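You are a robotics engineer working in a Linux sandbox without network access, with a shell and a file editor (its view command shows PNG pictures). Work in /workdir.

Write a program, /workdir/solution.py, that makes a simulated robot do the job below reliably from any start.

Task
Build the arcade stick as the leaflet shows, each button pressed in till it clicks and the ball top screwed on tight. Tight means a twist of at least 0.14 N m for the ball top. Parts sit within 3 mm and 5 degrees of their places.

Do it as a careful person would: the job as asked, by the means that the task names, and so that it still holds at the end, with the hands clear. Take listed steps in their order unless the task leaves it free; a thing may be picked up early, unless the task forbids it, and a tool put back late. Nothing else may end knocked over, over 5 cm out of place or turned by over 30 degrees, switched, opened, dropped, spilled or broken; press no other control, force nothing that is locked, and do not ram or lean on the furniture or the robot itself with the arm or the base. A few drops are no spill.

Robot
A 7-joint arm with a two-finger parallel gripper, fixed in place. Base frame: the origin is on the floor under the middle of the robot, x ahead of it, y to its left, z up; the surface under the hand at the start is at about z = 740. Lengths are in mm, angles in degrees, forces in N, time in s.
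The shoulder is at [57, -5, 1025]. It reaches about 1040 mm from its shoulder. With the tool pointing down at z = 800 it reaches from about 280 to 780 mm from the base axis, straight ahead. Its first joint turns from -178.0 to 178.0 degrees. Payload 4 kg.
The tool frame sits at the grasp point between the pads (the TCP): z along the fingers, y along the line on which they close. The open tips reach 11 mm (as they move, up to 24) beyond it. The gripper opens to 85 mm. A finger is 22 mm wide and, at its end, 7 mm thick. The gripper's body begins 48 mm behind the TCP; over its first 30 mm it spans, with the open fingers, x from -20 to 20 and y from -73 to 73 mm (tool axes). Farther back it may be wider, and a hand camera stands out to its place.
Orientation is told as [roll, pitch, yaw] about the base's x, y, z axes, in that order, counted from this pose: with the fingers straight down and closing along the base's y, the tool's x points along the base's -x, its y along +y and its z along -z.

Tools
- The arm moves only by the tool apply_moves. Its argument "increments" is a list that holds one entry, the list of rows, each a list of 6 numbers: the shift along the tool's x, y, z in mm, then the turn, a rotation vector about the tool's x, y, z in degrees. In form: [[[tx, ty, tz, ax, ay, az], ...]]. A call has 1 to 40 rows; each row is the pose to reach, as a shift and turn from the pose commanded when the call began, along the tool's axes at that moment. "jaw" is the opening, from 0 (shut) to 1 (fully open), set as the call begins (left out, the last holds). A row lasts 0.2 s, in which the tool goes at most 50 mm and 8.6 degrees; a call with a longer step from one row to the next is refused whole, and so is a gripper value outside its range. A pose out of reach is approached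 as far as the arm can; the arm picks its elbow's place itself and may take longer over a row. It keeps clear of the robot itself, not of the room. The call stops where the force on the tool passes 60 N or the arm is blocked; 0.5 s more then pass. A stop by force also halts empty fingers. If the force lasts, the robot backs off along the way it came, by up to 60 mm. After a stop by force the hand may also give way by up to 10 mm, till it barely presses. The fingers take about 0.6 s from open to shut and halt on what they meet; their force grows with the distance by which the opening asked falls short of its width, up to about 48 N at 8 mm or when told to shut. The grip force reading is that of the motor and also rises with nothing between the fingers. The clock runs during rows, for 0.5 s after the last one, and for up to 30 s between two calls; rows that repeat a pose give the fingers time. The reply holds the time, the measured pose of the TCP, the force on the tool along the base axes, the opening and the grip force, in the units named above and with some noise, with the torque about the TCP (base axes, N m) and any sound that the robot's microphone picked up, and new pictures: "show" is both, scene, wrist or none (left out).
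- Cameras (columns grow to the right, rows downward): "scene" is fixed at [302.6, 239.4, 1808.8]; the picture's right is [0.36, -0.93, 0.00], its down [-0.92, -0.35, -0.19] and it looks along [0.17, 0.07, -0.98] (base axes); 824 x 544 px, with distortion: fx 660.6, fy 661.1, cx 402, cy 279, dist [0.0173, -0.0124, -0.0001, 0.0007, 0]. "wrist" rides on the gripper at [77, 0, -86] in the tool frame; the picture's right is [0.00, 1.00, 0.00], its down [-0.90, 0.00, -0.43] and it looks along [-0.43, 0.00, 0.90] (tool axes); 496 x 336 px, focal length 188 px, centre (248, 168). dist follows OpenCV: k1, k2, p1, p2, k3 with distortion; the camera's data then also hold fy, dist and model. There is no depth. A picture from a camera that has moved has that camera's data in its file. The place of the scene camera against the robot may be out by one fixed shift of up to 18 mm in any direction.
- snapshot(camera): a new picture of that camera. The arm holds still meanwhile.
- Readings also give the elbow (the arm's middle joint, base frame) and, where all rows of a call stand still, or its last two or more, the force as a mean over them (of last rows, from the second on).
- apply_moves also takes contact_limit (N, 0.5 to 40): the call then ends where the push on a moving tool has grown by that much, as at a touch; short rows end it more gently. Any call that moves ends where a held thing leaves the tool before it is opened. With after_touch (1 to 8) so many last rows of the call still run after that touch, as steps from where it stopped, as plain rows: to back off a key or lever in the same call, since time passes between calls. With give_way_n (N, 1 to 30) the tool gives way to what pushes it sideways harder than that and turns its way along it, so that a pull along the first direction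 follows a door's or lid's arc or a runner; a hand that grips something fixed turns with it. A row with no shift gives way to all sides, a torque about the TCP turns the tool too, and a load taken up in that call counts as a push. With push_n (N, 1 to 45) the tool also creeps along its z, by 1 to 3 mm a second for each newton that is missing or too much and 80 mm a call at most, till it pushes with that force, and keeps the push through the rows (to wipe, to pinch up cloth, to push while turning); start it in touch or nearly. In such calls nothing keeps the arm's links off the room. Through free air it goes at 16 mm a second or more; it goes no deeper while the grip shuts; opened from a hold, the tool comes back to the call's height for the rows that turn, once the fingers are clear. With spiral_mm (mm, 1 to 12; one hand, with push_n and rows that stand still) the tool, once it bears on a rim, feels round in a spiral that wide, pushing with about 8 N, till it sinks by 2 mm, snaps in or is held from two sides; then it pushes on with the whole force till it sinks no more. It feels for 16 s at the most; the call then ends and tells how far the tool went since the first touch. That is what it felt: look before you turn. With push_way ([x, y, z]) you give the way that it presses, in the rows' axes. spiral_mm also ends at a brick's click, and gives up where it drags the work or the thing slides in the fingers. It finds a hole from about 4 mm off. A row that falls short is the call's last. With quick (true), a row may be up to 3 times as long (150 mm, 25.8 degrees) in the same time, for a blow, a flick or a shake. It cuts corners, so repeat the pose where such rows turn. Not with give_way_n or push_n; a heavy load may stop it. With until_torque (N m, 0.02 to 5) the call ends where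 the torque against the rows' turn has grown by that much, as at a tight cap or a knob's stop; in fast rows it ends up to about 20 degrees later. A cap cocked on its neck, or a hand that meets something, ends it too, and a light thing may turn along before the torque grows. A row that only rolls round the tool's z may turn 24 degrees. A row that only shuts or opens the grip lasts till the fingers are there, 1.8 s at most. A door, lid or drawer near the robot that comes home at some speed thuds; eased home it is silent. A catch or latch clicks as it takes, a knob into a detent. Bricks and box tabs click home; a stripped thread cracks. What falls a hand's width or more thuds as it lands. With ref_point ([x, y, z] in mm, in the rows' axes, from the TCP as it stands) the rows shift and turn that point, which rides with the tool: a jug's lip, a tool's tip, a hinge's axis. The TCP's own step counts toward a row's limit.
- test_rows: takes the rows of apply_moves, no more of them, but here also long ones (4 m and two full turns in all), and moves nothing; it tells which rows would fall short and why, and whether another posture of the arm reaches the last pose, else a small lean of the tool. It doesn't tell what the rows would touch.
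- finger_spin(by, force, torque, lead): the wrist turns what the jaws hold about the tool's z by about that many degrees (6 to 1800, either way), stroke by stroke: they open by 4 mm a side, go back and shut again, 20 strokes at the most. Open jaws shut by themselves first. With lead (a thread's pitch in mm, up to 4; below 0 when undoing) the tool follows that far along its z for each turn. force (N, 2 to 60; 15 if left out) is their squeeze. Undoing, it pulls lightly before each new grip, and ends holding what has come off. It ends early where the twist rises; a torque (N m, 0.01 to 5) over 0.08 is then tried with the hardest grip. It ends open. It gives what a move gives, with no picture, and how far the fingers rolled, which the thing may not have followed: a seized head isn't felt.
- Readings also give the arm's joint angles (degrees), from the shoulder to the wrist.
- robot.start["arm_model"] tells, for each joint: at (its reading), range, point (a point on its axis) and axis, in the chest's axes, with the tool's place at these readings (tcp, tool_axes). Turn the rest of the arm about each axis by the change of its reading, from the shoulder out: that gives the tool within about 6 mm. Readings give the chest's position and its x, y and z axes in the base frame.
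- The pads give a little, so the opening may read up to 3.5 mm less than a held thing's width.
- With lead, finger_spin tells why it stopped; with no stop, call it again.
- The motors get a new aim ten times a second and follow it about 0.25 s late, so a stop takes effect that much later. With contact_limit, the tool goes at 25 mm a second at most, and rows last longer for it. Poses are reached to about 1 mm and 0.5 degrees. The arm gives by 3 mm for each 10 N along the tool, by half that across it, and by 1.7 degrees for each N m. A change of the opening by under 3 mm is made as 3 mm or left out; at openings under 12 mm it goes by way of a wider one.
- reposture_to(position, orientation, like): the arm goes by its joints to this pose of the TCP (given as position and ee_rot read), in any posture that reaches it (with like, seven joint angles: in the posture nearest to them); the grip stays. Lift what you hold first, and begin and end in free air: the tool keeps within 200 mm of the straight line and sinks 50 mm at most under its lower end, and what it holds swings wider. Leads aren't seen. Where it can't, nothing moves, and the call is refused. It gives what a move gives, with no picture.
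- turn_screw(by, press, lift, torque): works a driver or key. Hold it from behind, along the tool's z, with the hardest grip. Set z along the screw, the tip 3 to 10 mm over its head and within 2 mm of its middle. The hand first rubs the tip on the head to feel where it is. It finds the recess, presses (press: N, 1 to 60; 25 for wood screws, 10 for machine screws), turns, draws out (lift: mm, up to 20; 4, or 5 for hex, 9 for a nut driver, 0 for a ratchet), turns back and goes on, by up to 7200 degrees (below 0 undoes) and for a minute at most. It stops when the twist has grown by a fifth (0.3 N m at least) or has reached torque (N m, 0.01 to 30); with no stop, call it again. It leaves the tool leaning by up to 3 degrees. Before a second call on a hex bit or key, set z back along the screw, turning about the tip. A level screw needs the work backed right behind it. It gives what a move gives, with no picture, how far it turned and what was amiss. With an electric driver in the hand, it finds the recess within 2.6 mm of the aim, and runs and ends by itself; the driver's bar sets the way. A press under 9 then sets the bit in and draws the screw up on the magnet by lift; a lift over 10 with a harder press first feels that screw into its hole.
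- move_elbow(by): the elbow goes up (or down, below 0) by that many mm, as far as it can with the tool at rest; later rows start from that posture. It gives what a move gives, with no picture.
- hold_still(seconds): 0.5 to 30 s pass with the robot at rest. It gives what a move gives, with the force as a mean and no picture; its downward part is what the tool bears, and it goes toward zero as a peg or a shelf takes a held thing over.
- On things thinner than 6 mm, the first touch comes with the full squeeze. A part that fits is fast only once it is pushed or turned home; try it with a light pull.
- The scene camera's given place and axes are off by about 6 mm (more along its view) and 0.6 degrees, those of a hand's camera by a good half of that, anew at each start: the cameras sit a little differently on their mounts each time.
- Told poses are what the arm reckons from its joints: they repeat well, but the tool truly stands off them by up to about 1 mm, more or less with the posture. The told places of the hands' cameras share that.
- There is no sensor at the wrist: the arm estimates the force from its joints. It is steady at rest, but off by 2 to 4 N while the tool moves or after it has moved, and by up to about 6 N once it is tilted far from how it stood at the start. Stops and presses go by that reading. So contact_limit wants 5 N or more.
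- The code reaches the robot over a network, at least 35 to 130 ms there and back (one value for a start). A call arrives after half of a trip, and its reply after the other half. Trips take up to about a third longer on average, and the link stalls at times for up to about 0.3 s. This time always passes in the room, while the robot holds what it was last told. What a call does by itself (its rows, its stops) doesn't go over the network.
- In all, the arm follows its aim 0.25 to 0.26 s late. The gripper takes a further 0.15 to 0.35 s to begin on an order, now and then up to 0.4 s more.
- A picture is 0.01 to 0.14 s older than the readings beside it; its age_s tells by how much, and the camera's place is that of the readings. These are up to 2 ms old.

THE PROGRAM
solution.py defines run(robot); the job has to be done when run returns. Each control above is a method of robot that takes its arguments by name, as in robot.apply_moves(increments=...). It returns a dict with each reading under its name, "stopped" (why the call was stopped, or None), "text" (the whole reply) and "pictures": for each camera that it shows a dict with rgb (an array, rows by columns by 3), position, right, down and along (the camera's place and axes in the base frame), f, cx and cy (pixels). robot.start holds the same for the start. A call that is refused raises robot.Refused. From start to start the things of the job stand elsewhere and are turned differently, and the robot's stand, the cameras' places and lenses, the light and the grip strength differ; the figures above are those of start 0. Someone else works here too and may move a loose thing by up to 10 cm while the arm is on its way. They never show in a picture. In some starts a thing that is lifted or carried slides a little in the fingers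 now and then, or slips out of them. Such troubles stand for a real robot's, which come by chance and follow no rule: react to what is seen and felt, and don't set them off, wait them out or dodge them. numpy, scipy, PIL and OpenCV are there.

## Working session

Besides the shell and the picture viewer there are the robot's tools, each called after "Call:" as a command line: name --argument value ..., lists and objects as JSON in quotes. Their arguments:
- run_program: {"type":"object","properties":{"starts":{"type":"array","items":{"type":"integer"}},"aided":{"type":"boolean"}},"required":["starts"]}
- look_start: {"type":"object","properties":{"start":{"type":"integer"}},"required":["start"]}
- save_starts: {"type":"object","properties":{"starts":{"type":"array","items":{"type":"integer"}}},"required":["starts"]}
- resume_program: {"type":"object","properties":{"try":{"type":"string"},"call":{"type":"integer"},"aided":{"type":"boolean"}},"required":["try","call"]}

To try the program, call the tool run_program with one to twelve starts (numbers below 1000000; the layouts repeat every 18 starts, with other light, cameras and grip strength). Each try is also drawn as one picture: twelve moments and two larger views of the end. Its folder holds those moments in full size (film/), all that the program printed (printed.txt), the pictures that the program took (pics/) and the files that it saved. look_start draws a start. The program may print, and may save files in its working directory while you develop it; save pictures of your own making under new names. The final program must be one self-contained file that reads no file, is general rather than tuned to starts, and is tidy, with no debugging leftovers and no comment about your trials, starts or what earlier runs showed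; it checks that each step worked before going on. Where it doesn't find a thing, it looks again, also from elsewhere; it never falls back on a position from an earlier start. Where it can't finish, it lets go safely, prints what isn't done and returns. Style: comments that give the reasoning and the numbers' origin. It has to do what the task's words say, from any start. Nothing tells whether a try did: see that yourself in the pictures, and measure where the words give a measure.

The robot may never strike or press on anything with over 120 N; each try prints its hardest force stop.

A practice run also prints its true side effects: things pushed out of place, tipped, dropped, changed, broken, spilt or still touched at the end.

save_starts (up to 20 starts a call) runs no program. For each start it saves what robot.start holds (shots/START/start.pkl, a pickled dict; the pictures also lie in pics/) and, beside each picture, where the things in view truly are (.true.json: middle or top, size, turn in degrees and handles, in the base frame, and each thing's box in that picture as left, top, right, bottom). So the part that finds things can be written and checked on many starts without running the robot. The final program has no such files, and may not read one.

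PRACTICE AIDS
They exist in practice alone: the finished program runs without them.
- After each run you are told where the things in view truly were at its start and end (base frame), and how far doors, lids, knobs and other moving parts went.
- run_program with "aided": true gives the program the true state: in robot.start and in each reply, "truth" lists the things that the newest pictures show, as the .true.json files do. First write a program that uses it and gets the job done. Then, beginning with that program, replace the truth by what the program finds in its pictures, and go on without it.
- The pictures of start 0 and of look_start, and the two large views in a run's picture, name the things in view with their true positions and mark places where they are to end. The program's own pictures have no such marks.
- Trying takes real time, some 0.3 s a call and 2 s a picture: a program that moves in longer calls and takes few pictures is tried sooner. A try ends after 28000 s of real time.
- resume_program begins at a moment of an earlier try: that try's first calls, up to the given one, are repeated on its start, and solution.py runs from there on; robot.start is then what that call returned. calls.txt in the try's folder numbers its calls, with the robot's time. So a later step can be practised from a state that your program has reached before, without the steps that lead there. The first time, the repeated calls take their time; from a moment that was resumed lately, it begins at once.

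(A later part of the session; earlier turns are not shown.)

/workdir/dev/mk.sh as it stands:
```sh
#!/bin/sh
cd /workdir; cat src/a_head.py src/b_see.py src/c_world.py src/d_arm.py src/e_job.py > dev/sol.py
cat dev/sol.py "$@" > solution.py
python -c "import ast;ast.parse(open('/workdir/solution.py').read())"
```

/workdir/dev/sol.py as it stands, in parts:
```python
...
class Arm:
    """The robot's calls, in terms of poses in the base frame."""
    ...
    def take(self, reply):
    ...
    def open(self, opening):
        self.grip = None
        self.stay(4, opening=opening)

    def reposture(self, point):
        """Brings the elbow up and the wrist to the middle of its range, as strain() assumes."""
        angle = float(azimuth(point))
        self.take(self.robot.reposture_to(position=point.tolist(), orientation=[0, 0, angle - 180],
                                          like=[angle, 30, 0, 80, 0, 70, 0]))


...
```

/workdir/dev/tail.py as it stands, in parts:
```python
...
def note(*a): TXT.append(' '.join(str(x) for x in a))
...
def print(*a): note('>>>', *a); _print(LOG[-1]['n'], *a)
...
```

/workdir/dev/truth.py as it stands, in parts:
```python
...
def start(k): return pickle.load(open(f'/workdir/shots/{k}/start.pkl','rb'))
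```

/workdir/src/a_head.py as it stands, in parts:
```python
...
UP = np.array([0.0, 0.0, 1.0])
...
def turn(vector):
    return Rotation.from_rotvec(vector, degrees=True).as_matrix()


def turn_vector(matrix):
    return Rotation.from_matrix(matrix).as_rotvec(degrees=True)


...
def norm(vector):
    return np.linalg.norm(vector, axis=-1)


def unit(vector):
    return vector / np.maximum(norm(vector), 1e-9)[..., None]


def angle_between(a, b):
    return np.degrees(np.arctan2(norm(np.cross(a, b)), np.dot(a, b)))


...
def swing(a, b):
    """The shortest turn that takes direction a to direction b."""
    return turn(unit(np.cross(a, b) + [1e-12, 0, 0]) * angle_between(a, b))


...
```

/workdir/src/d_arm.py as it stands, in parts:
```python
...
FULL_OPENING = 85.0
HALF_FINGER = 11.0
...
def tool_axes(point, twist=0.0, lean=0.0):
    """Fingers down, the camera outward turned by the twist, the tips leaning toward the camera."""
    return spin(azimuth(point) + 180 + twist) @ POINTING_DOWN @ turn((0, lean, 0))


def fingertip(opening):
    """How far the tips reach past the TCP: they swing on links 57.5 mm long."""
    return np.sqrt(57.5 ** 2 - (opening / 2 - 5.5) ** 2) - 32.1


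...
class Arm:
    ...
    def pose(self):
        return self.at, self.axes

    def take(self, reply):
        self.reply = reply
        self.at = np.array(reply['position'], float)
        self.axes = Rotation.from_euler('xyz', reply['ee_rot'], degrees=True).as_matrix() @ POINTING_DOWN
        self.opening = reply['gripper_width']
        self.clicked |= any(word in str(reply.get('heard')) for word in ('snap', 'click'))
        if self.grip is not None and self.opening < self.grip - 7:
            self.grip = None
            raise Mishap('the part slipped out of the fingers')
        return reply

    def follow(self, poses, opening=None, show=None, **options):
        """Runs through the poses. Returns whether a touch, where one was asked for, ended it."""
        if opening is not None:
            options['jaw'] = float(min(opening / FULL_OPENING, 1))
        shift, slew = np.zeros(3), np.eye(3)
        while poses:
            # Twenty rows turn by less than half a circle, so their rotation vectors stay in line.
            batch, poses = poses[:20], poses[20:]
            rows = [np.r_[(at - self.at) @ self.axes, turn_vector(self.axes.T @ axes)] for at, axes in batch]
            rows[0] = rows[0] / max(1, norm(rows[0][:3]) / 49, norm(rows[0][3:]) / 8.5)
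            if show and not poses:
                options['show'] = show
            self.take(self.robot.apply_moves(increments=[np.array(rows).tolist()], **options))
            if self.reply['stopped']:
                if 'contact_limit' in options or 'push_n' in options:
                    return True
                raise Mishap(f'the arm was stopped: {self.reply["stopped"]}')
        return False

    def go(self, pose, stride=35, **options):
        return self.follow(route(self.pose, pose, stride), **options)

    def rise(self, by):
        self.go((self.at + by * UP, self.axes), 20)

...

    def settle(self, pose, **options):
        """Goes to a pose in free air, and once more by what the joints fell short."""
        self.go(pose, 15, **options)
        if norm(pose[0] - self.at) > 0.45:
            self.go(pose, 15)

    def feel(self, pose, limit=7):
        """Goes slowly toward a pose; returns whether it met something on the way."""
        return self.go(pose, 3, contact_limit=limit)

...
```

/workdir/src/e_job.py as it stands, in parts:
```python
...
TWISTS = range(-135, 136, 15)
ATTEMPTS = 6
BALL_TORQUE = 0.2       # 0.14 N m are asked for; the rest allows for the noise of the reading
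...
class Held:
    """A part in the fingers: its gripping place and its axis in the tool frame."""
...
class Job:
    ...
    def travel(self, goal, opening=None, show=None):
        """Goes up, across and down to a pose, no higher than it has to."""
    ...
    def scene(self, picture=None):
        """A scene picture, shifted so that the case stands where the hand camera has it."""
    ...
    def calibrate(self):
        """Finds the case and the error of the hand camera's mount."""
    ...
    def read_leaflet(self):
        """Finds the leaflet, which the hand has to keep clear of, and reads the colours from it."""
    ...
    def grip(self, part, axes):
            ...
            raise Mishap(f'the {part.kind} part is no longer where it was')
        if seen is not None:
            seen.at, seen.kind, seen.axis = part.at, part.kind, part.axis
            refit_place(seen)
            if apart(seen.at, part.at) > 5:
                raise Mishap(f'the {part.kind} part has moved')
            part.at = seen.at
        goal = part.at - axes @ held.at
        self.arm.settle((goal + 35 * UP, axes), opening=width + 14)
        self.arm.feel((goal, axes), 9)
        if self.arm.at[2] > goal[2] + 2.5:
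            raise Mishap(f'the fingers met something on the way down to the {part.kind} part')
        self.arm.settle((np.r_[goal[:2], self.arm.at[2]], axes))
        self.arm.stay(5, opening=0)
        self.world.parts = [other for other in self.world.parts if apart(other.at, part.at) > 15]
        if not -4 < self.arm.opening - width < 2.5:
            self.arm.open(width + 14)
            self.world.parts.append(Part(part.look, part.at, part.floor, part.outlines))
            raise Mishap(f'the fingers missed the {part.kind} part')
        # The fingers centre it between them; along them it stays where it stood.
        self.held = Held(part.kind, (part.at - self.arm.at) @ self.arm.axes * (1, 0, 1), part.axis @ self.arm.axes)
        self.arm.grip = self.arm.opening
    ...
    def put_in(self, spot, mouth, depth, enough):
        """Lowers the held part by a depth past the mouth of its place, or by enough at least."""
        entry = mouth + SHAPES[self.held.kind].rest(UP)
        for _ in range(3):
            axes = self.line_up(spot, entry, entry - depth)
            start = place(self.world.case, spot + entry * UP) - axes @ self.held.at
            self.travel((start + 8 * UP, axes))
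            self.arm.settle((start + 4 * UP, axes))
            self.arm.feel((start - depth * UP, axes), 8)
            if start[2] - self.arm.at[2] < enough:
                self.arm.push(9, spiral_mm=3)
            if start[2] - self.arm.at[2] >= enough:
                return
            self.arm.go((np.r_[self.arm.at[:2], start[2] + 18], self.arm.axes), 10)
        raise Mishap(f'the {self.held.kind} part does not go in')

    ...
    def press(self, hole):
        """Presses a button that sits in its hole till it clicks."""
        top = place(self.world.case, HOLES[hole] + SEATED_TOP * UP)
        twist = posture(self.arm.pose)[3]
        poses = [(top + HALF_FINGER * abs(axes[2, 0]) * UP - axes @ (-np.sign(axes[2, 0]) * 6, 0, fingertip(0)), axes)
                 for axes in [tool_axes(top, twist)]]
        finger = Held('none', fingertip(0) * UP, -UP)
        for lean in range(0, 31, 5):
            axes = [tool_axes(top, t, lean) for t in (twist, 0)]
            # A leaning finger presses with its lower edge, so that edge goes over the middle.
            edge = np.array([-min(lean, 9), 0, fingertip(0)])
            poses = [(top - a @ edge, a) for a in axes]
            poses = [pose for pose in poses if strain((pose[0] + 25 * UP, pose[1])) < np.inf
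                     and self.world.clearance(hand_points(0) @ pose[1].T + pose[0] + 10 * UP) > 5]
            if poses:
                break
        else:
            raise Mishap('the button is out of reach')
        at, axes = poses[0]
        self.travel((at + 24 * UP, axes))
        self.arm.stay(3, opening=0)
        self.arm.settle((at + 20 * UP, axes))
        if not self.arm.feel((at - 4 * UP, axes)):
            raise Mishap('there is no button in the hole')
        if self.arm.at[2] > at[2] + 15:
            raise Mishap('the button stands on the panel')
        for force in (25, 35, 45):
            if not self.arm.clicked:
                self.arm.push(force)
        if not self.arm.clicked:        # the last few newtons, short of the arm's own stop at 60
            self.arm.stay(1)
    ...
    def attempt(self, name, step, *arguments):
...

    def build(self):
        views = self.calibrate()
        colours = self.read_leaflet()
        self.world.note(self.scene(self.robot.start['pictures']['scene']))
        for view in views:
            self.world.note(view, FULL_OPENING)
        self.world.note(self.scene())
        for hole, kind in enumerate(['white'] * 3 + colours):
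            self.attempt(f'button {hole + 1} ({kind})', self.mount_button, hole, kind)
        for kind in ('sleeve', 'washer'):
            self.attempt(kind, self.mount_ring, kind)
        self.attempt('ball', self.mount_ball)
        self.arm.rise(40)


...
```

```bash
cd /workdir; sed -n 345,402p runs/011_start0/log.txt | cut -c1-250; grep LINE_UP runs/011_start0/log.txt | sed 's/.*HELD//' 
```

```text
  271 490.9 mount_button/let_go/open/stay [480.9, 290.9, 822.7] F [-0.9, 0.1, 0.0] w 38.8 q [6, 100, -29, 39, -95]  
  272 491.9 mount_button/let_go/rise/go [481.1, 290.8, 852.9] F [0.5, 0.8, -1.5] w 38.8 q [7, 99, -27, 43, -97]  
  273 493.3 mount_button/press/travel [480.3, 296.4, 846.0] F [-0.8, -0.2, -0.4] w 38.8 q [18, 89, -14, 53, -114]  
  274 494.9 mount_button/press/stay [480.2, 296.5, 845.9] F [-0.8, -0.4, -0.3] w 0.0 q [18, 89, -14, 53, -114]  
  275 495.7 mount_button/press/settle/go [481.2, 295.4, 842.1] F [-0.8, 0.0, 0.0] w 0.0 q [18, 90, -14, 52, -113]  
  276 496.5 mount_button/press/settle/go [480.2, 296.7, 841.4] F [-0.9, 0.6, -1.1] w 0.0 q [18, 90, -14, 52, -114]  
  277 498.8 mount_button/press/feel/go [481.5, 296.7, 824.1] F [0.0, 1.1, 0.4] w 0.0 q [17, 90, -15, 50, -114] stopped in row 8: the force on the tool changed by as much as was aske 
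  278 500.2 mount_button/press/push/stay [481.7, 296.7, 823.8] F [-5.4, -2.6, 25.9] w 0.0 q [17, 90, -15, 50, -113]  
  279 501.6 mount_button/press/push/stay [481.7, 296.7, 823.6] F [-7.7, -4.4, 34.5] w 0.0 q [17, 90, -15, 50, -113]  
  280 502.9 mount_button/press/push/stay [481.2, 296.3, 822.5] F [-10.7, -5.8, 45.6] w 0.0 q [17, 91, -15, 49, -113]  {'heard': 'snap'}
  281 504.1 mount_button/press/rise/go [481.0, 296.9, 852.1] F [-0.7, 0.9, -1.9] w 0.0 q [18, 89, -14, 54, -114]  
  282 508.3 locate/examine/look_at/travel [319.9, 207.8, 827.4] F [0.1, 1.9, 0.0] w 85.0 q [-17, 125, 14, 31, -14]  
  283 511.0 locate/examine/look_at/travel [319.9, 207.0, 827.6] F [-1.3, 0.7, -0.2] w 85.0 q [-33, 124, 28, 35, 31]  
  284 515.5 locate/examine/look_at/travel [298.5, 571.5, 828.5] F [-0.4, 0.8, -0.3] w 85.0 q [-23, 62, 20, 66, -12]  
FIT_PART sleeve [298.9 571.8 757.6] [0. 0. 1.] views 1 misfit 0.33 lead 0.62 TRUE shaft sleeve d=[ 1.1 -0.8 -4.6] tilt 0 yaw -16.0
  285 520.7 mount_ring/fetch/grip/travel [301.3, 572.2, 824.1] F [-0.4, 0.6, -1.1] w 70.3 q [-9, 60, 3, 66, -75]  
REFIT_PLACE sleeve [298.9 570.7 757.6] TRUE shaft sleeve d=[ 1.1  0.3 -4.6] tilt 0 yaw -16.0
  286 522.2 fetch/grip/settle/go [301.0, 570.0, 814.2] F [-0.1, 0.0, -2.1] w 27.3 q [-9, 61, 3, 65, -75]  
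  287 523.0 fetch/grip/settle/go [300.7, 570.6, 814.1] F [-0.6, 0.0, -1.3] w 27.3 q [-9, 61, 3, 65, -75]  
  288 525.9 fetch/grip/feel/go [300.0, 570.3, 778.8] F [-0.9, 0.1, -1.1] w 27.3 q [-9, 63, 3, 61, -75]  
  289 526.7 fetch/grip/settle/go [301.2, 570.6, 778.6] F [-1.6, -0.3, -0.2] w 27.3 q [-9, 62, 3, 61, -75]  
  290 527.5 fetch/grip/settle/go [300.2, 570.1, 778.7] F [-0.1, 0.0, -0.3] w 27.3 q [-9, 62, 3, 61, -75]  
  291 529.5 mount_ring/fetch/grip/stay [300.2, 570.2, 778.7] F [0.1, -0.1, -0.3] w 12.9 q [-9, 62, 3, 61, -75]  
  292 530.3 fetch/grip/rise/go [300.3, 570.4, 798.3] F [-0.2, 1.4, -1.3] w 12.9 q [-9, 61, 2, 64, -75]  
GRIP sleeve r 619 [-75.   -4.8  -1.3]
  293 533.3 mount_ring/put_in/line_up/travel [342.3, 426.1, 880.6] F [-0.4, 0.6, -1.2] w 12.9 q [-23, 80, 16, 66, -15]  
TRACK_CASE [431.2 389.  789.6 -44.7] [1.2 0.4 0.  0.1] [([431.0, 389.0, 784.0], -45.0)]
LINE_UP Held(kind='sleeve', at=array([ 0.6, -0. , 21.1]), axis=array([-0.1,  0. , -1. ])) [-2.9  0.  -5.3] HELD [341.6 425.  859.5] TRUE shaft sleeve d=[ 0.4  1.  -4.5] tilt 1 yaw 46.0
  294 534.6 mount_ring/put_in/travel [358.5, 446.1, 874.8] F [-0.2, 1.8, 0.1] w 12.9 q [-22, 75, 16, 68, -15]  
  295 535.4 mount_ring/put_in/settle/go [358.5, 446.1, 870.7] F [-0.4, 0.7, -1.3] w 12.9 q [-22, 74, 17, 68, -15]  
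  296 536.1 mount_ring/put_in/settle/go [357.5, 446.4, 871.1] F [-0.4, 0.0, -0.2] w 12.9 q [-22, 74, 16, 68, -14]  
  297 539.3 mount_ring/put_in/feel/go [358.4, 446.3, 831.7] F [-1.8, -0.9, 0.0] w 12.9 q [-23, 77, 19, 63, -16]  
  298 541.1 mount_ring/let_go/open/stay [358.4, 446.3, 831.8] F [-0.8, -0.2, -0.1] w 22.4 q [-23, 77, 19, 63, -16]  
  299 542.1 mount_ring/let_go/rise/go [358.3, 446.4, 862.4] F [-0.8, 1.2, -0.5] w 22.4 q [-23, 75, 18, 67, -16]  
  300 542.9 mount_ring/rise/go [358.3, 446.3, 882.2] F [0.0, -0.6, -0.4] w 22.4 q [-24, 74, 17, 70, -15]  
  301 545.3 locate/examine/look_at/travel [198.0, 605.7, 828.7] F [-0.2, 0.7, -0.8] w 85.0 q [-26, 61, 23, 67, -14]  
FIT_PART washer [200.4 605.  759.6] [0. 0. 1.] views 1 misfit 0.25 lead inf TRUE dust washer d=[-0.4  0.   2.4] tilt 0 yaw -34.0
  302 549.1 mount_ring/fetch/grip/travel [201.5, 606.9, 824.7] F [0.1, 0.3, -1.6] w 70.3 q [-26, 52, 22, 76, -11]  
REFIT_PLACE washer [200.6 605.1 759.6] TRUE dust washer d=[-0.6 -0.1  2.4] tilt 0 yaw -34.0
  303 550.5 fetch/grip/settle/go [200.1, 606.9, 814.6] F [-0.7, 0.6, -0.7] w 50.4 q [-25, 53, 22, 75, -12]  
  304 551.4 fetch/grip/settle/go [201.6, 606.8, 815.1] F [-0.3, 0.5, 0.1] w 50.4 q [-25, 54, 23, 74, -12]  
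  305 554.4 fetch/grip/feel/go [200.8, 606.9, 778.9] F [-0.2, 0.4, -1.5] w 50.4 q [-25, 54, 23, 71, -12]  
  306 555.2 fetch/grip/settle/go [200.7, 606.9, 778.9] F [-0.3, 0.3, -1.5] w 50.4 q [-25, 55, 23, 71, -12]  
  307 557.2 mount_ring/fetch/grip/stay [200.7, 606.9, 779.1] F [-0.3, 0.4, -1.4] w 36.4 q [-25, 55, 23, 71, -12]  
  308 558.0 fetch/grip/rise/go [200.3, 606.7, 798.5] F [-0.3, -0.4, -1.6] w 36.4 q [-25, 54, 22, 73, -12]  
GRIP washer r 621 [ 0.  0. -5.]
  309 561.6 mount_ring/put_in/line_up/travel [346.2, 423.7, 860.0] F [0.3, 0.4, -0.1] w 36.4 q [-25, 82, 19, 63, -9]  
TRACK_CASE [431.5 389.1 789.6 -44.7] [ 0.2  0.1  0.  -0. ] [([431.0, 389.0, 784.0], -45.0)]
LINE_UP Held(kind='washer', at=array([-0.1,  0. , 19.5]), axis=array([-0.1, -0. , -1. ])) [ 6.3  0.5 -5. ] HELD [345.4 422.2 840.5] TRUE dust washer d=[-0.4 -0.2  2.5] tilt 0 yaw -48.0
  310 563.0 mount_ring/put_in/travel [358.6, 446.9, 854.1] F [-0.8, 1.3, -0.1] w 36.4 q [-24, 76, 19, 66, -8]  
  311 564.0 mount_ring/put_in/settle/go [358.3, 446.7, 849.4] F [-0.1, 1.4, -1.2] w 36.4 q [-24, 76, 19, 65, -8]  
  312 564.7 mount_ring/put_in/settle/go [358.5, 446.8, 850.6] F [-0.5, 1.1, -1.3] w 36.4 q [-24, 76, 19, 65, -8]  
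  313 567.7 mount_ring/put_in/feel/go [358.1, 446.9, 816.3] F [0.1, 0.2, -1.2] w 36.4 q [-23, 77, 20, 62, -9]  
  314 569.5 mount_ring/let_go/open/stay [358.2, 447.0, 817.4] F [0.0, -0.2, -1.4] w 45.8 q [-23, 77, 20, 62, -9]  
  315 570.5 mount_ring/let_go/rise/go [358.6, 447.2, 846.9] F [0.7, 0.9, -1.3] w 45.8 q [-24, 76, 19, 66, -8]  
  316 571.3 mount_ring/rise/go [358.4, 446.7, 867.7] F [-0.6, 0.7, 0.2] w 45.8 q [-24, 74, 18, 68, -8]  
  317 573.9 locate/examine/look_at/travel [264.7, 688.7, 825.6] F [-0.1, 1.5, -1.2] w 85.0 q [-24, 43, 24, 68, -10]  
FIT_PART ball [266.8 697.4 754.1] [0. 0. 1.] views 1 misfit 0.18 lead 0.09 TRUE ball top d=[ 0.2 -0.4  2.9] tilt 0 yaw -1.0
 [480.8 405.2 821.6] TRUE white button d=[ 0.2  0.8 -4.6] tilt 1 yaw -100.0
 [501.7 399.4 823. ] TRUE white button d=[-0.7  0.6 -5. ] tilt 0 yaw 164.0
 [528.3 374.7 822.6] TRUE white button d=[ 0.7  0.3 -4.6] tilt 0 yaw 124.0
 [408.  382.  823.2] TRUE red button d=[ 0.   1.  -4.2] tilt 0 yaw -130.0
 [435.4 383.4 823. ] TRUE yellow button d=[-0.4  0.6 -4. ] tilt 1 yaw -106.0
 [494.8 332.3 822.4] TRUE green button d=[-0.8  0.7 -4.4] tilt 0 yaw -122.0
 [489.2 338.1 822.5] TRUE blue button d=[ 0.8 -0.1 -4.5] tilt 0 yaw 161.0
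 [379.1 350.1 822.6] TRUE green button d=[-0.1 -0.1 -3.6] tilt 3 yaw 93.0
 [408.  348.7 822.1] TRUE blue button d=[ 1.   0.3 -4.1] tilt 0 yaw 110.0
 [432.  325.2 822.2] TRUE red button d=[ 1.   0.8 -4.2] tilt 0 yaw 33.0
 [480.5 320.6 822.8] TRUE yellow button d=[ 0.5 -0.6 -3.8] tilt 0 yaw 93.0
 [341.6 425.  859.5] TRUE shaft sleeve d=[ 0.4  1.  -4.5] tilt 1 yaw 46.0
 [345.4 422.2 840.5] TRUE dust washer d=[-0.4 -0.2  2.5] tilt 0 yaw -48.0
```

```bash
cd /workdir; python - <<'E'
import re
s=open('src/a_head.py').read()
s=s.replace('''    return turn(unit(np.cross(a, b) + [1e-12, 0, 0]) * angle_between(a, b))''','''    hinge = np.cross(a, b)
    if norm(hinge) < 1e-7:      # in line: any hinge across them will do
        hinge = np.cross(a, (0.6, 0.8, 0))
    return turn(unit(hinge) * angle_between(a, b))''')
open('src/a_head.py','w').write(s)
E
cat > dev/exp1.py <<'E'

def run(robot):
    np.set_printoptions(precision=2, suppress=True, linewidth=200)
    arm = Arm(robot)
    arm.reposture(np.array([420., 300, 900]))
    rng = np.random.default_rng(0)
    c = arm.at.copy(); A = arm.axes.copy()
    out = []
    def mv(d, n=1, dwell=0, **k):
        nonlocal c
        rows = [np.r_[d * (i + 1) / n @ A, 0, 0, 0].tolist() for i in range(n)]
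        rows += [rows[-1]] * dwell
        arm.take(robot.apply_moves(increments=[rows], **k)); c = c + d
        out.append(f'd {d} n {n} dw {dwell} {k} err {arm.at - c} rot {turn_vector(A.T @ arm.axes)}')
    for i in range(8): mv(rng.normal(0, 10, 3), 2)
    for i in range(6): mv(rng.normal(0, 10, 3), 2, 4)
    for i in range(8): mv(rng.normal(0, .5, 3), 1)
    for i in range(3): mv(np.zeros(3), 2)
    for i in range(6):
        mv(np.array([0, 0, 10.]), 2); mv(np.array([0, 0, -10.]), 4, contact_limit=8)
    for i in range(6):
        mv(rng.normal(0, 10, 3), 2); mv(np.array([0, 0, -4.]), 8)
    open('out.txt', 'w').write('\n'.join(out))
E
sh dev/mk.sh dev/exp1.py
```

```text
(no output)
```

Call:
run_program --starts '[0]' --aided true

```text
start 0: the program ran to its end; ended at 70 s after 50 calls; force stops 0; side effects: none; picture: runs/012_start0/film.png
truly, at the start (base frame, mm): arcade stick case middle [431.0, 389.0, 784.0], turned -45.0 degrees; shaft sleeve middle [300.0, 571.0, 753.0], turned -16.0 degrees; dust washer middle [200.0, 605.0, 762.0], turned -34.0 degrees; red button middle [649.0, 252.0, 752.0], turned -152.0 degrees; yellow button middle [598.0, 150.0, 752.0], turned -161.0 degrees; green button middle [300.0, 298.0, 752.0], turned -178.0 degrees; blue button middle [610.0, 430.0, 752.0], turned -131.0 degrees; green button middle [710.0, 65.0, 752.0], turned 45.0 degrees; blue button middle [562.0, 228.0, 752.0], turned 105.0 degrees; red button middle [662.0, 90.0, 752.0], turned 37.0 degrees; yellow button middle [480.0, 170.0, 752.0], turned -42.0 degrees; white button middle [64.0, 520.0, 752.0], turned -131.0 degrees; white button middle [358.0, 666.0, 752.0], turned -122.0 degrees; white button middle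 [227.0, 373.0, 752.0], turned -79.0 degrees; ball top middle [267.0, 697.0, 757.0], turned -1.0 degrees
truly, at the end (base frame, mm): arcade stick case middle [431.0, 389.0, 784.0], turned -45.0 degrees; shaft sleeve middle [300.0, 571.0, 753.0], turned -16.0 degrees; dust washer middle [200.0, 605.0, 762.0], turned -34.0 degrees; red button middle [649.0, 252.0, 752.0], turned -152.0 degrees; yellow button middle [598.0, 150.0, 752.0], turned -161.0 degrees; green button middle [300.0, 298.0, 752.0], turned -178.0 degrees; blue button middle [610.0, 430.0, 752.0], turned -131.0 degrees; green button middle [710.0, 65.0, 752.0], turned 45.0 degrees; blue button middle [562.0, 228.0, 752.0], turned 105.0 degrees; red button middle [662.0, 90.0, 752.0], turned 37.0 degrees; yellow button middle [480.0, 170.0, 752.0], turned -42.0 degrees; white button middle [64.0, 520.0, 752.0], turned -131.0 degrees; white button middle [358.0, 666.0, 752.0], turned -122.0 degrees; white button middle [227.0, 373.0, 752.0], turned -79.0 degrees; ball top middle [267.0, 697.0, 757.0], turned -1.0 degrees; peg block middle [200.0, 605.0, 752.0], turned -34.0 degrees
```

```bash
cd /workdir; cat runs/012_start0/out.txt; python - <<'E'
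import pickle
L=pickle.load(open('runs/011_start0/log.pkl','rb'))
print(L[0].keys()); print(L[31].keys())
print([t for t in L[0]['truth']][:3])
E
```

```text
d [ 1.26 -1.32  6.4 ] n 2 dw 0 {} err [-0.26 -0.18  0.1 ] rot [0. 0. 0.]
d [ 1.05 -5.36  3.62] n 2 dw 0 {} err [-0.21  0.18  0.58] rot [0. 0. 0.]
d [13.04  9.47 -7.04] n 2 dw 0 {} err [-0.45 -0.39 -0.28] rot [-0.  -0.1 -0. ]
d [-12.65  -6.23   0.41] n 2 dw 0 {} err [-0.09 -0.16  0.6 ] rot [-0.   0.  -0.1]
d [-23.25  -2.19 -12.46] n 2 dw 0 {} err [-0.04 -0.07  0.16] rot [-0.   0.1 -0.1]
d [-7.32 -5.44 -3.16] n 2 dw 0 {} err [ 0.08 -0.23  0.33] rot [0. 0. 0.]
d [ 4.12 10.43 -1.29] n 2 dw 0 {} err [ 0.06  0.25 -0.49] rot [0. 0. 0.]
d [13.66 -6.65  3.52] n 2 dw 0 {} err [0.4 0.4 0.6] rot [ 0.1 -0.  -0. ]
d [ 9.03  0.94 -7.43] n 2 dw 4 {} err [-0.13 -0.14  0.23] rot [0. 0. 0.]
d [-9.22 -4.58  2.2 ] n 2 dw 4 {} err [ 0.38 -0.07 -0.47] rot [0. 0. 0.]
d [-10.1   -2.09  -1.59] n 2 dw 4 {} err [-0.22  0.33  0.42] rot [0. 0. 0.]
d [5.41 2.15 3.55] n 2 dw 4 {} err [-0.13  0.38 -0.33] rot [0. 0. 0.]
d [-6.54 -1.3   7.84] n 2 dw 4 {} err [-0.49  0.08 -0.67] rot [0. 0. 0.]
d [ 14.93 -12.59  15.14] n 2 dw 4 {} err [-0.53  0.07 -0.01] rot [0. 0. 0.]
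d [0.67 0.39 0.13] n 1 dw 0 {} err [ 0.   -0.22 -0.04] rot [0. 0. 0.]
d [-0.16  0.73  0.98] n 1 dw 0 {} err [-0.64  0.35 -0.02] rot [0. 0. 0.]
d [0.9  0.66 0.18] n 1 dw 0 {} err [-0.34 -0.01 -0.2 ] rot [0. 0. 0.]
d [-0.6  -0.    0.33] n 1 dw 0 {} err [ 0.26 -0.01 -0.53] rot [0. 0. 0.]
d [-0.64  0.2   0.21] n 1 dw 0 {} err [ 0.01 -0.61  0.15] rot [0. 0. 0.]
d [ 0.35 -0.59 -0.33] n 1 dw 0 {} err [-0.34 -0.01  0.29] rot [0. 0. 0.]
d [-0.22 -0.58  0.87] n 1 dw 0 {} err [-0.12  0.57 -0.48] rot [0. 0. 0.]
d [-0.25  0.16 -0.13] n 1 dw 0 {} err [ 0.12  0.41 -0.35] rot [0. 0. 0.]
d [0. 0. 0.] n 2 dw 0 {} err [ 0.12  0.41 -0.35] rot [0. 0. 0.]
d [0. 0. 0.] n 2 dw 0 {} err [ 0.12  0.41 -0.35] rot [0. 0. 0.]
d [0. 0. 0.] n 2 dw 0 {} err [ 0.12  0.41 -0.35] rot [0. 0. 0.]
d [ 0.  0. 10.] n 2 dw 0 {} err [-0.38  0.41  0.05] rot [0. 0. 0.]
d [  0.   0. -10.] n 4 dw 0 {'contact_limit': 8} err [ 0.22  0.21 -0.65] rot [0. 0. 0.]
d [ 0.  0. 10.] n 2 dw 0 {} err [-0.58 -0.09  0.35] rot [0. 0. 0.]
d [  0.   0. -10.] n 4 dw 0 {'contact_limit': 8} err [-0.18  0.21  0.15] rot [0. 0. 0.]
d [ 0.  0. 10.] n 2 dw 0 {} err [-0.48  0.11  0.15] rot [0. 0. 0.]
d [  0.   0. -10.] n 4 dw 0 {'contact_limit': 8} err [-0.28  0.31 -0.55] rot [0. 0. 0.]
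d [ 0.  0. 10.] n 2 dw 0 {} err [-0.78  0.11  0.25] rot [0. 0. 0.]
d [  0.   0. -10.] n 4 dw 0 {'contact_limit': 8} err [-0.58  0.21  0.15] rot [0. 0. 0.]
d [ 0.  0. 10.] n 2 dw 0 {} err [-0.78  0.01  0.15] rot [0. 0. 0.]
d [  0.   0. -10.] n 4 dw 0 {'contact_limit': 8} err [-0.68  0.11 -0.35] rot [0. 0. 0.]
d [ 0.  0. 10.] n 2 dw 0 {} err [-0.18 -0.09  0.35] rot [0. 0. 0.]
d [  0.   0. -10.] n 4 dw 0 {'contact_limit': 8} err [0.02 0.31 0.35] rot [0. 0. 0.]
d [15.83 13.2   6.33] n 2 dw 0 {} err [-0.51  0.3   0.01] rot [-0.   0.  -0.1]
d [ 0.  0. -4.] n 8 dw 0 {} err [-0.41 -0.2   0.01] rot [0. 0. 0.]
d [-22.04   0.52   6.84] n 2 dw 0 {} err [-0.28 -0.22 -0.23] rot [-0.   0.1 -0.1]
d [ 0.  0. -4.] n 8 dw 0 {} err [ 0.02 -0.22  0.37] rot [0. 0. 0.]
d [10.04 -6.18 18.22] n 2 dw 0 {} err [ 0.18 -0.34  0.65] rot [ 0.1 -0.  -0. ]
d [ 0.  0. -4.] n 8 dw 0 {} err [-0.02 -0.14  0.05] rot [0. 0. 0.]
d [-13.2   -6.62   9.35] n 2 dw 0 {} err [-0.21 -0.42  0.1 ] rot [-0.   0.1  0. ]
d [ 0.  0. -4.] n 8 dw 0 {} err [-0.41 -0.22  0.  ] rot [0. 0. 0.]
d [ 0.49 20.02  1.89] n 2 dw 0 {} err [-0.6   0.05  0.22] rot [0. 0. 0.]
d [ 0.  0. -4.] n 8 dw 0 {} err [-0.9  -0.05  0.22] rot [0. 0. 0.]
d [ -6.33  -3.78 -10.91] n 2 dw 0 {} err [-0.57 -0.17 -0.17] rot [-0.   0.  -0.1]
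d [ 0.  0. -4.] n 8 dw 0 {} err [-0.37 -0.27 -0.47] rot [0. 0. 0.]dict_keys(['stopped', 'time_s', 'position', 'ee_rot', 'wrist_force', 'wrist_torque', 'gripper_width', 'grasp_force', 'joint angles', 'elbow', 'chest position', 'chest axes', 'truth', 'arm_model', 'n', 'tag', 'name', 'kw', 'pictures'])
dict_keys(['stopped', 'time_s', 'position', 'ee_rot', 'wrist_force', 'mean force', 'wrist_torque', 'gripper_width', 'grasp_force', 'joint angles', 'elbow', "joints allow a turn about the tool's z of", 'chest position', 'chest axes', 'truth', 'n', 'tag', 'name', 'kw'])
[{'name': 'arcade stick case', 'centre': [431.0, 389.0, 784.0], 'size': [300.0, 200.0, 88.0], 'yaw': -45.0, 'tilt': 0, 'foot_top_z': [740.0, 828.0]}, {'name': 'shaft sleeve', 'centre': [300.0, 571.0, 753.0], 'size': [13.0, 12.0, 26.0], 'yaw': -16.0, 'tilt': 0, 'foot_top_z': [740.0, 766.0]}, {'name': 'dust washer', 'centre': [200.0, 605.0, 762.0], 'size': [38.0, 36.0, 2.0], 'yaw': -34.0, 'tilt': 0, 'foot_top_z': [761.0, 763.0]}]
```

```bash
cd /workdir; python - <<'E'
s=open('src/d_arm.py').read()
s=s.replace('''    def take(self, reply):
        self.reply = reply
        self.at = np.array(reply['position'], float)
''','''    def take(self, reply, aim=None):
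        self.reply = reply
        self.at = np.array(reply['position'], float)
        # Rows count from the pose last commanded, about which the readings scatter by 0.3 mm.
        self.aim = self.at if aim is None or norm(self.at - aim) > 2 else aim + (self.at - aim) / 5
''')
s=s.replace('''        return self.at, self.axes

    def take''','''        return self.aim, self.axes

    def take''')
s=s.replace('''        shift, slew = np.zeros(3), np.eye(3)
''','')
s=s.replace('''np.r_[(at - self.at) @ self.axes,''','''np.r_[(at - self.aim) @ self.axes,''')
s=s.replace('''            self.take(self.robot.apply_moves(increments=[np.array(rows).tolist()], **options))
            if self.reply['stopped']:''','''            reply = self.robot.apply_moves(increments=[np.array(rows).tolist()], **options)
            self.take(reply, None if reply['stopped'] or 'push_n' in options else batch[-1][0])
            if reply['stopped']:''')
s=s.replace("self.go((self.at + by * UP, self.axes), 20)","self.go((self.aim + by * UP, self.axes), 20)")
a=s.index('    def settle'); b=s.index('    def feel')
s=s[:a]+s[b:]
open('src/d_arm.py','w').write(s)

s=open('src/e_job.py').read()
s=s.replace('''        self.arm.settle((goal + 35 * UP, axes), opening=width + 14)
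''','''        self.arm.go((goal + 35 * UP, axes), 3, opening=width + 14)
''')
s=s.replace('''        self.arm.settle((np.r_[goal[:2], self.arm.at[2]], axes))
''','')
s=s.replace('''            self.travel((start + 8 * UP, axes))
            self.arm.settle((start + 4 * UP, axes))
''','''            self.travel((start + 8 * UP, axes))
''')
s=s.replace('''        self.arm.settle((at + 20 * UP, axes))
''','')
s=s.replace('''        poses = [(top + HALF_FINGER * abs(axes[2, 0]) * UP - axes @ (-np.sign(axes[2, 0]) * 6, 0, fingertip(0)), axes)
                 for axes in [tool_axes(top, twist)]]
        finger = Held('none', fingertip(0) * UP, -UP)
''','')
a=s.index('    def build(self):')
s=s[:a]+'''    def survey(self):
        """Gets to know the case, the leaflet and the table. Returns the big buttons' colours."""
        views = self.calibrate()
        colours = self.read_leaflet()
        self.world.note(self.scene(self.robot.start['pictures']['scene']))
        for view in views:
            self.world.note(view, FULL_OPENING)
        self.world.note(self.scene())
        return colours

    def build(self):
        self.steps = [(f'button {hole + 1} ({kind})', self.mount_button, hole, kind)
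                      for hole, kind in enumerate(['white'] * 3 + self.survey())]
        self.steps += [(kind, self.mount_ring, kind) for kind in ('sleeve', 'washer')]
        self.steps += [('ball', self.mount_ball)]
        while self.steps:
            self.attempt(*self.steps[0])
            del self.steps[0]
        self.arm.rise(40)


def run(robot):
    job = Job(robot)
    try:
        job.build()
        print('The arcade stick is built.')
    except (Unfinished, Mishap, robot.Refused) as trouble:
        print(f'Not finished: {trouble}')
'''
open('src/e_job.py','w').write(s)
E
grep -n settle src/*.py; sed -i 's/^ATTEMPTS = 6/ATTEMPTS = 3/' src/e_job.py; sh dev/mk.sh dev/tail.py
```

```text
(no output)
```

Call:
run_program --starts '[11,1,3,14]' --aided true

```text
start 11: the program ran to its end; ended at 579 s after 252 calls; force stops 0; side effects: none; picture: runs/013_start11/film.png
truly, at the start (base frame, mm): arcade stick case middle [360.0, 389.0, 784.0], turned -45.0 degrees; shaft sleeve middle [232.0, 518.0, 753.0], turned -111.0 degrees; dust washer middle [217.0, 685.0, 762.0], turned -6.0 degrees; red button middle [532.0, 192.0, 752.0], turned 74.0 degrees; yellow button middle [597.0, 315.0, 752.0], turned -82.0 degrees; green button middle [648.0, 11.0, 752.0], turned 164.0 degrees; blue button middle [691.0, 168.0, 752.0], turned -7.0 degrees; green button middle [472.0, 107.0, 752.0], turned 23.0 degrees; blue button middle [348.0, 187.0, 752.0], turned -20.0 degrees; red button middle [598.0, 59.0, 752.0], turned -6.0 degrees; yellow button middle [641.0, 243.0, 752.0], turned -164.0 degrees; white button middle [272.0, 255.0, 752.0], turned 83.0 degrees; white button middle [44.0, 657.0, 752.0], turned -52.0 degrees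; white button middle [135.0, 560.0, 752.0], turned -175.0 degrees; ball top middle [129.0, 765.0, 756.0], turned 31.0 degrees; peg block middle [217.0, 685.0, 752.0], turned -6.0 degrees
truly, at the end (base frame, mm): arcade stick case middle [360.0, 388.0, 784.0], turned -45.0 degrees; shaft sleeve middle [275.0, 403.0, 798.0], turned 156.0 degrees; dust washer middle [287.0, 445.0, 793.0], turned -14.0 degrees; red button middle [354.0, 400.0, 787.0], turned 110.0 degrees; yellow button middle [390.0, 383.0, 787.0], turned -115.0 degrees; green button middle [325.0, 370.0, 787.0], turned -131.0 degrees; blue button middle [361.0, 354.0, 787.0], turned -21.0 degrees; green button middle [417.0, 356.0, 787.0], turned -7.0 degrees; blue button middle [440.0, 325.0, 787.0], turned 42.0 degrees; red button middle [387.0, 327.0, 787.0], turned 154.0 degrees; yellow button middle [410.0, 296.0, 787.0], turned 115.0 degrees; white button middle [429.0, 421.0, 787.0], turned 79.0 degrees; white button middle [482.0, 367.0, 787.0], turned -45.0 degrees; white button middle [456.0, 394.0, 787.0], turned 85.0 degrees; ball top middle [99.0, 541.0, 756.0], turned 36.0 degrees; peg block middle [217.0, 685.0, 752.0], turned -6.0 degrees
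252 )
         ~~~~^^^^^^^^^^^^^^
  File "solution.py", line 1355, in run
    job.build()
    ~~~~~~~~~^^
  File "solution.py", line 1347, in build
    self.attempt(*self.steps[0])
    ~~~~~~~~~~~~^^^^^^^^^^^^^^^^
  File "solution.py", line 1326, in attempt
    return step(*arguments, again=number > 0)
  File "solution.py", line 1296, in mount_ball
    self.fetch('ball', SHAFT, BALL_SEAT + 5)
    ~~~~~~~~~~^^^^^^^^^^^^^^^^^^^^^^^^^^^^^^
  File "solution.py", line 1171, in fetch
    self.set_aside(part, tilt - max(rest for rest in rests if rest < tilt - 18))
    ~~~~~~~~~~~~~~^^^^^^^^^^^^^^^^^^^^^^^^^^^^^^^^^^^^^^^^^^^^^^^^^^^^^^^^^^^^^^
  File "solution.py", line 1146, in set_aside
    choices = [(raising, along)] * (raising > 0) + [(0, anyhow if round_or_standing else along)]
              ~~~~~~~~~~~~~~~~~~~^~~~~~~~~~~~~~~
TypeError: can't multiply sequence by non-int of type 'numpy.bool'

start 1: the program ran to its end; ended at 800 s after 285 calls; force stops 0; side effects: none; picture: runs/013_start1/film.png
truly, at the start (base frame, mm): arcade stick case middle [431.0, 531.0, 784.0], turned -45.0 degrees; shaft sleeve middle [279.0, 863.0, 753.0], turned 99.0 degrees; dust washer middle [249.0, 799.0, 762.0], turned -42.0 degrees; red button middle [530.0, 641.0, 752.0], turned -122.0 degrees; yellow button middle [281.0, 447.0, 752.0], turned 67.0 degrees; green button middle [643.0, 247.0, 752.0], turned -95.0 degrees; blue button middle [662.0, 384.0, 752.0], turned -124.0 degrees; green button middle [691.0, 294.0, 752.0], turned -126.0 degrees; blue button middle [500.0, 264.0, 752.0], turned 87.0 degrees; red button middle [540.0, 350.0, 752.0], turned -85.0 degrees; yellow button middle [608.0, 418.0, 752.0], turned 4.0 degrees; white button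 middle [263.0, 655.0, 752.0], turned 40.0 degrees; white button middle [228.0, 612.0, 752.0], turned -154.0 degrees; white button middle [433.0, 792.0, 752.0], turned 94.0 degrees; ball top middle [200.0, 721.0, 757.0], turned 53.0 degrees
truly, at the end (base frame, mm): arcade stick case middle [431.0, 530.0, 784.0], turned -45.0 degrees; dust washer middle [357.0, 587.0, 793.0], turned -57.0 degrees; red button middle [425.0, 542.0, 787.0], turned -131.0 degrees; yellow button middle [461.0, 526.0, 787.0], turned 3.0 degrees; green button middle [488.0, 499.0, 787.0], turned -5.0 degrees; blue button middle [432.0, 496.0, 787.0], turned -152.0 degrees; green button middle [396.0, 512.0, 787.0], turned -91.0 degrees; blue button middle [511.0, 468.0, 787.0], turned 164.0 degrees; red button middle [459.0, 469.0, 787.0], turned -107.0 degrees; yellow button middle [481.0, 438.0, 787.0], turned 29.0 degrees; white button middle [500.0, 564.0, 787.0], turned 6.0 degrees; white button middle [527.0, 537.0, 787.0], turned -141.0 degrees; white button middle [553.0, 510.0, 787.0], turned 53.0 degrees; ball top middle [357.0, 587.0, 836.0], turned 36.0 degrees; peg block middle [249.0, 799.0, 752.0], turned -42.0 degrees; leaflet middle [687.0, 777.0, 873.0], turned -36.0 degrees
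285 The arcade stick is built.

start 3: the program ran to its end; ended at 787 s after 263 calls; force stops 0; side effects: none; picture: runs/013_start3/film.png
truly, at the start (base frame, mm): arcade stick case middle [499.0, 374.0, 784.0], turned 128.0 degrees; shaft sleeve middle [237.0, 693.0, 753.0], turned 21.0 degrees; dust washer middle [312.0, 602.0, 762.0], turned -40.0 degrees; red button middle [615.0, 207.0, 752.0], turned -107.0 degrees; yellow button middle [686.0, 183.0, 752.0], turned -124.0 degrees; green button middle [594.0, 112.0, 752.0], turned -73.0 degrees; blue button middle [644.0, 70.0, 752.0], turned -3.0 degrees; green button middle [429.0, 201.0, 752.0], turned 112.0 degrees; blue button middle [773.0, 153.0, 752.0], turned 6.0 degrees; red button middle [580.0, 3.0, 752.0], turned -77.0 degrees; yellow button middle [665.0, 253.0, 752.0], turned 88.0 degrees; white button middle [190.0, 604.0, 752.0], turned 37.0 degrees; white button middle [336.0, 278.0, 752.0], turned -34.0 degrees; white button middle [194.0, 529.0, 752.0], turned 58.0 degrees; ball top middle [255.0, 385.0, 757.0], turned -38.0 degrees
truly, at the end (base frame, mm): arcade stick case middle [470.0, 401.0, 784.0], turned 129.0 degrees; dust washer middle [536.0, 338.0, 793.0], turned -70.0 degrees; red button middle [474.0, 389.0, 787.0], turned -82.0 degrees; yellow button middle [429.0, 498.0, 787.0], turned 11.0 degrees; green button middle [507.0, 416.0, 787.0], turned -47.0 degrees; blue button middle [397.0, 472.0, 787.0], turned 96.0 degrees; green button middle [416.0, 439.0, 787.0], turned -163.0 degrees; blue button middle [473.0, 435.0, 787.0], turned -6.0 degrees; yellow button middle [440.0, 409.0, 787.0], turned 67.0 degrees; white button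 middle [350.0, 434.0, 787.0], turned 54.0 degrees; white button middle [398.0, 375.0, 787.0], turned -36.0 degrees; white button middle [374.0, 405.0, 787.0], turned 87.0 degrees; ball top middle [537.0, 337.0, 836.0], turned -66.0 degrees; leaflet middle [743.0, 472.0, 873.0], turned -44.0 degrees; peg block middle [312.0, 602.0, 752.0], turned -40.0 degrees
263 The arcade stick is built.

start 14: the program ran to its end; ended at 525 s after 242 calls; force stops 0; side effects: none; picture: runs/013_start14/film.png
truly, at the start (base frame, mm): arcade stick case middle [396.0, 424.0, 784.0], turned -45.0 degrees; shaft sleeve middle [107.0, 665.0, 753.0], turned 27.0 degrees; dust washer middle [235.0, 672.0, 762.0], turned -56.0 degrees; red button middle [464.0, 157.0, 752.0], turned -128.0 degrees; yellow button middle [284.0, 312.0, 752.0], turned 179.0 degrees; green button middle [728.0, 371.0, 752.0], turned -169.0 degrees; blue button middle [348.0, 256.0, 752.0], turned 109.0 degrees; green button middle [565.0, 293.0, 752.0], turned 58.0 degrees; blue button middle [669.0, 420.0, 752.0], turned -111.0 degrees; red button middle [702.0, 120.0, 752.0], turned 154.0 degrees; yellow button middle [632.0, 268.0, 752.0], turned -128.0 degrees; white button middle [152.0, 551.0, 752.0], turned 179.0 degrees; white button middle [233.0, 374.0, 752.0], turned 126.0 degrees; white button middle [135.0, 483.0, 752.0], turned 43.0 degrees; ball top middle [229.0, 841.0, 756.0], turned 128.0 degrees; peg block middle [235.0, 672.0, 752.0], turned -56.0 degrees
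truly, at the end (base frame, mm): arcade stick case middle [396.0, 424.0, 784.0], turned -45.0 degrees; shaft sleeve middle [322.0, 481.0, 805.0], turned -4.0 degrees; dust washer middle [322.0, 480.0, 793.0], turned -72.0 degrees; red button middle [390.0, 436.0, 787.0], turned -98.0 degrees; yellow button middle [426.0, 419.0, 787.0], turned 124.0 degrees; green button middle [360.0, 406.0, 787.0], turned -142.0 degrees; blue button middle [476.0, 362.0, 787.0], turned 171.0 degrees; green button middle [453.0, 393.0, 787.0], turned 14.0 degrees; blue button middle [397.0, 390.0, 787.0], turned -131.0 degrees; red button middle [423.0, 363.0, 787.0], turned -142.0 degrees; yellow button middle [446.0, 332.0, 787.0], turned -63.0 degrees; white button middle [518.0, 404.0, 787.0], turned 91.0 degrees; white button middle [464.0, 458.0, 787.0], turned 105.0 degrees; white button middle [491.0, 431.0, 787.0], turned 59.0 degrees; ball top middle [141.0, 540.0, 756.0], turned -175.0 degrees; peg block middle [235.0, 672.0, 752.0], turned -56.0 degrees
242 )
         ~~~~^^^^^^^^^^^^^^
  File "solution.py", line 1355, in run
    job.build()
    ~~~~~~~~~^^
  File "solution.py", line 1347, in build
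    self.attempt(*self.steps[0])
    ~~~~~~~~~~~~^^^^^^^^^^^^^^^^
  File "solution.py", line 1326, in attempt
    return step(*arguments, again=number > 0)
  File "solution.py", line 1296, in mount_ball
    self.fetch('ball', SHAFT, BALL_SEAT + 5)
    ~~~~~~~~~~^^^^^^^^^^^^^^^^^^^^^^^^^^^^^^
  File "solution.py", line 1171, in fetch
    self.set_aside(part, tilt - max(rest for rest in rests if rest < tilt - 18))
    ~~~~~~~~~~~~~~^^^^^^^^^^^^^^^^^^^^^^^^^^^^^^^^^^^^^^^^^^^^^^^^^^^^^^^^^^^^^^
  File "solution.py", line 1146, in set_aside
    choices = [(raising, along)] * (raising > 0) + [(0, anyhow if round_or_standing else along)]
              ~~~~~~~~~~~~~~~~~~~^~~~~~~~~~~~~~~
TypeError: can't multiply sequence by non-int of type 'numpy.bool'
```

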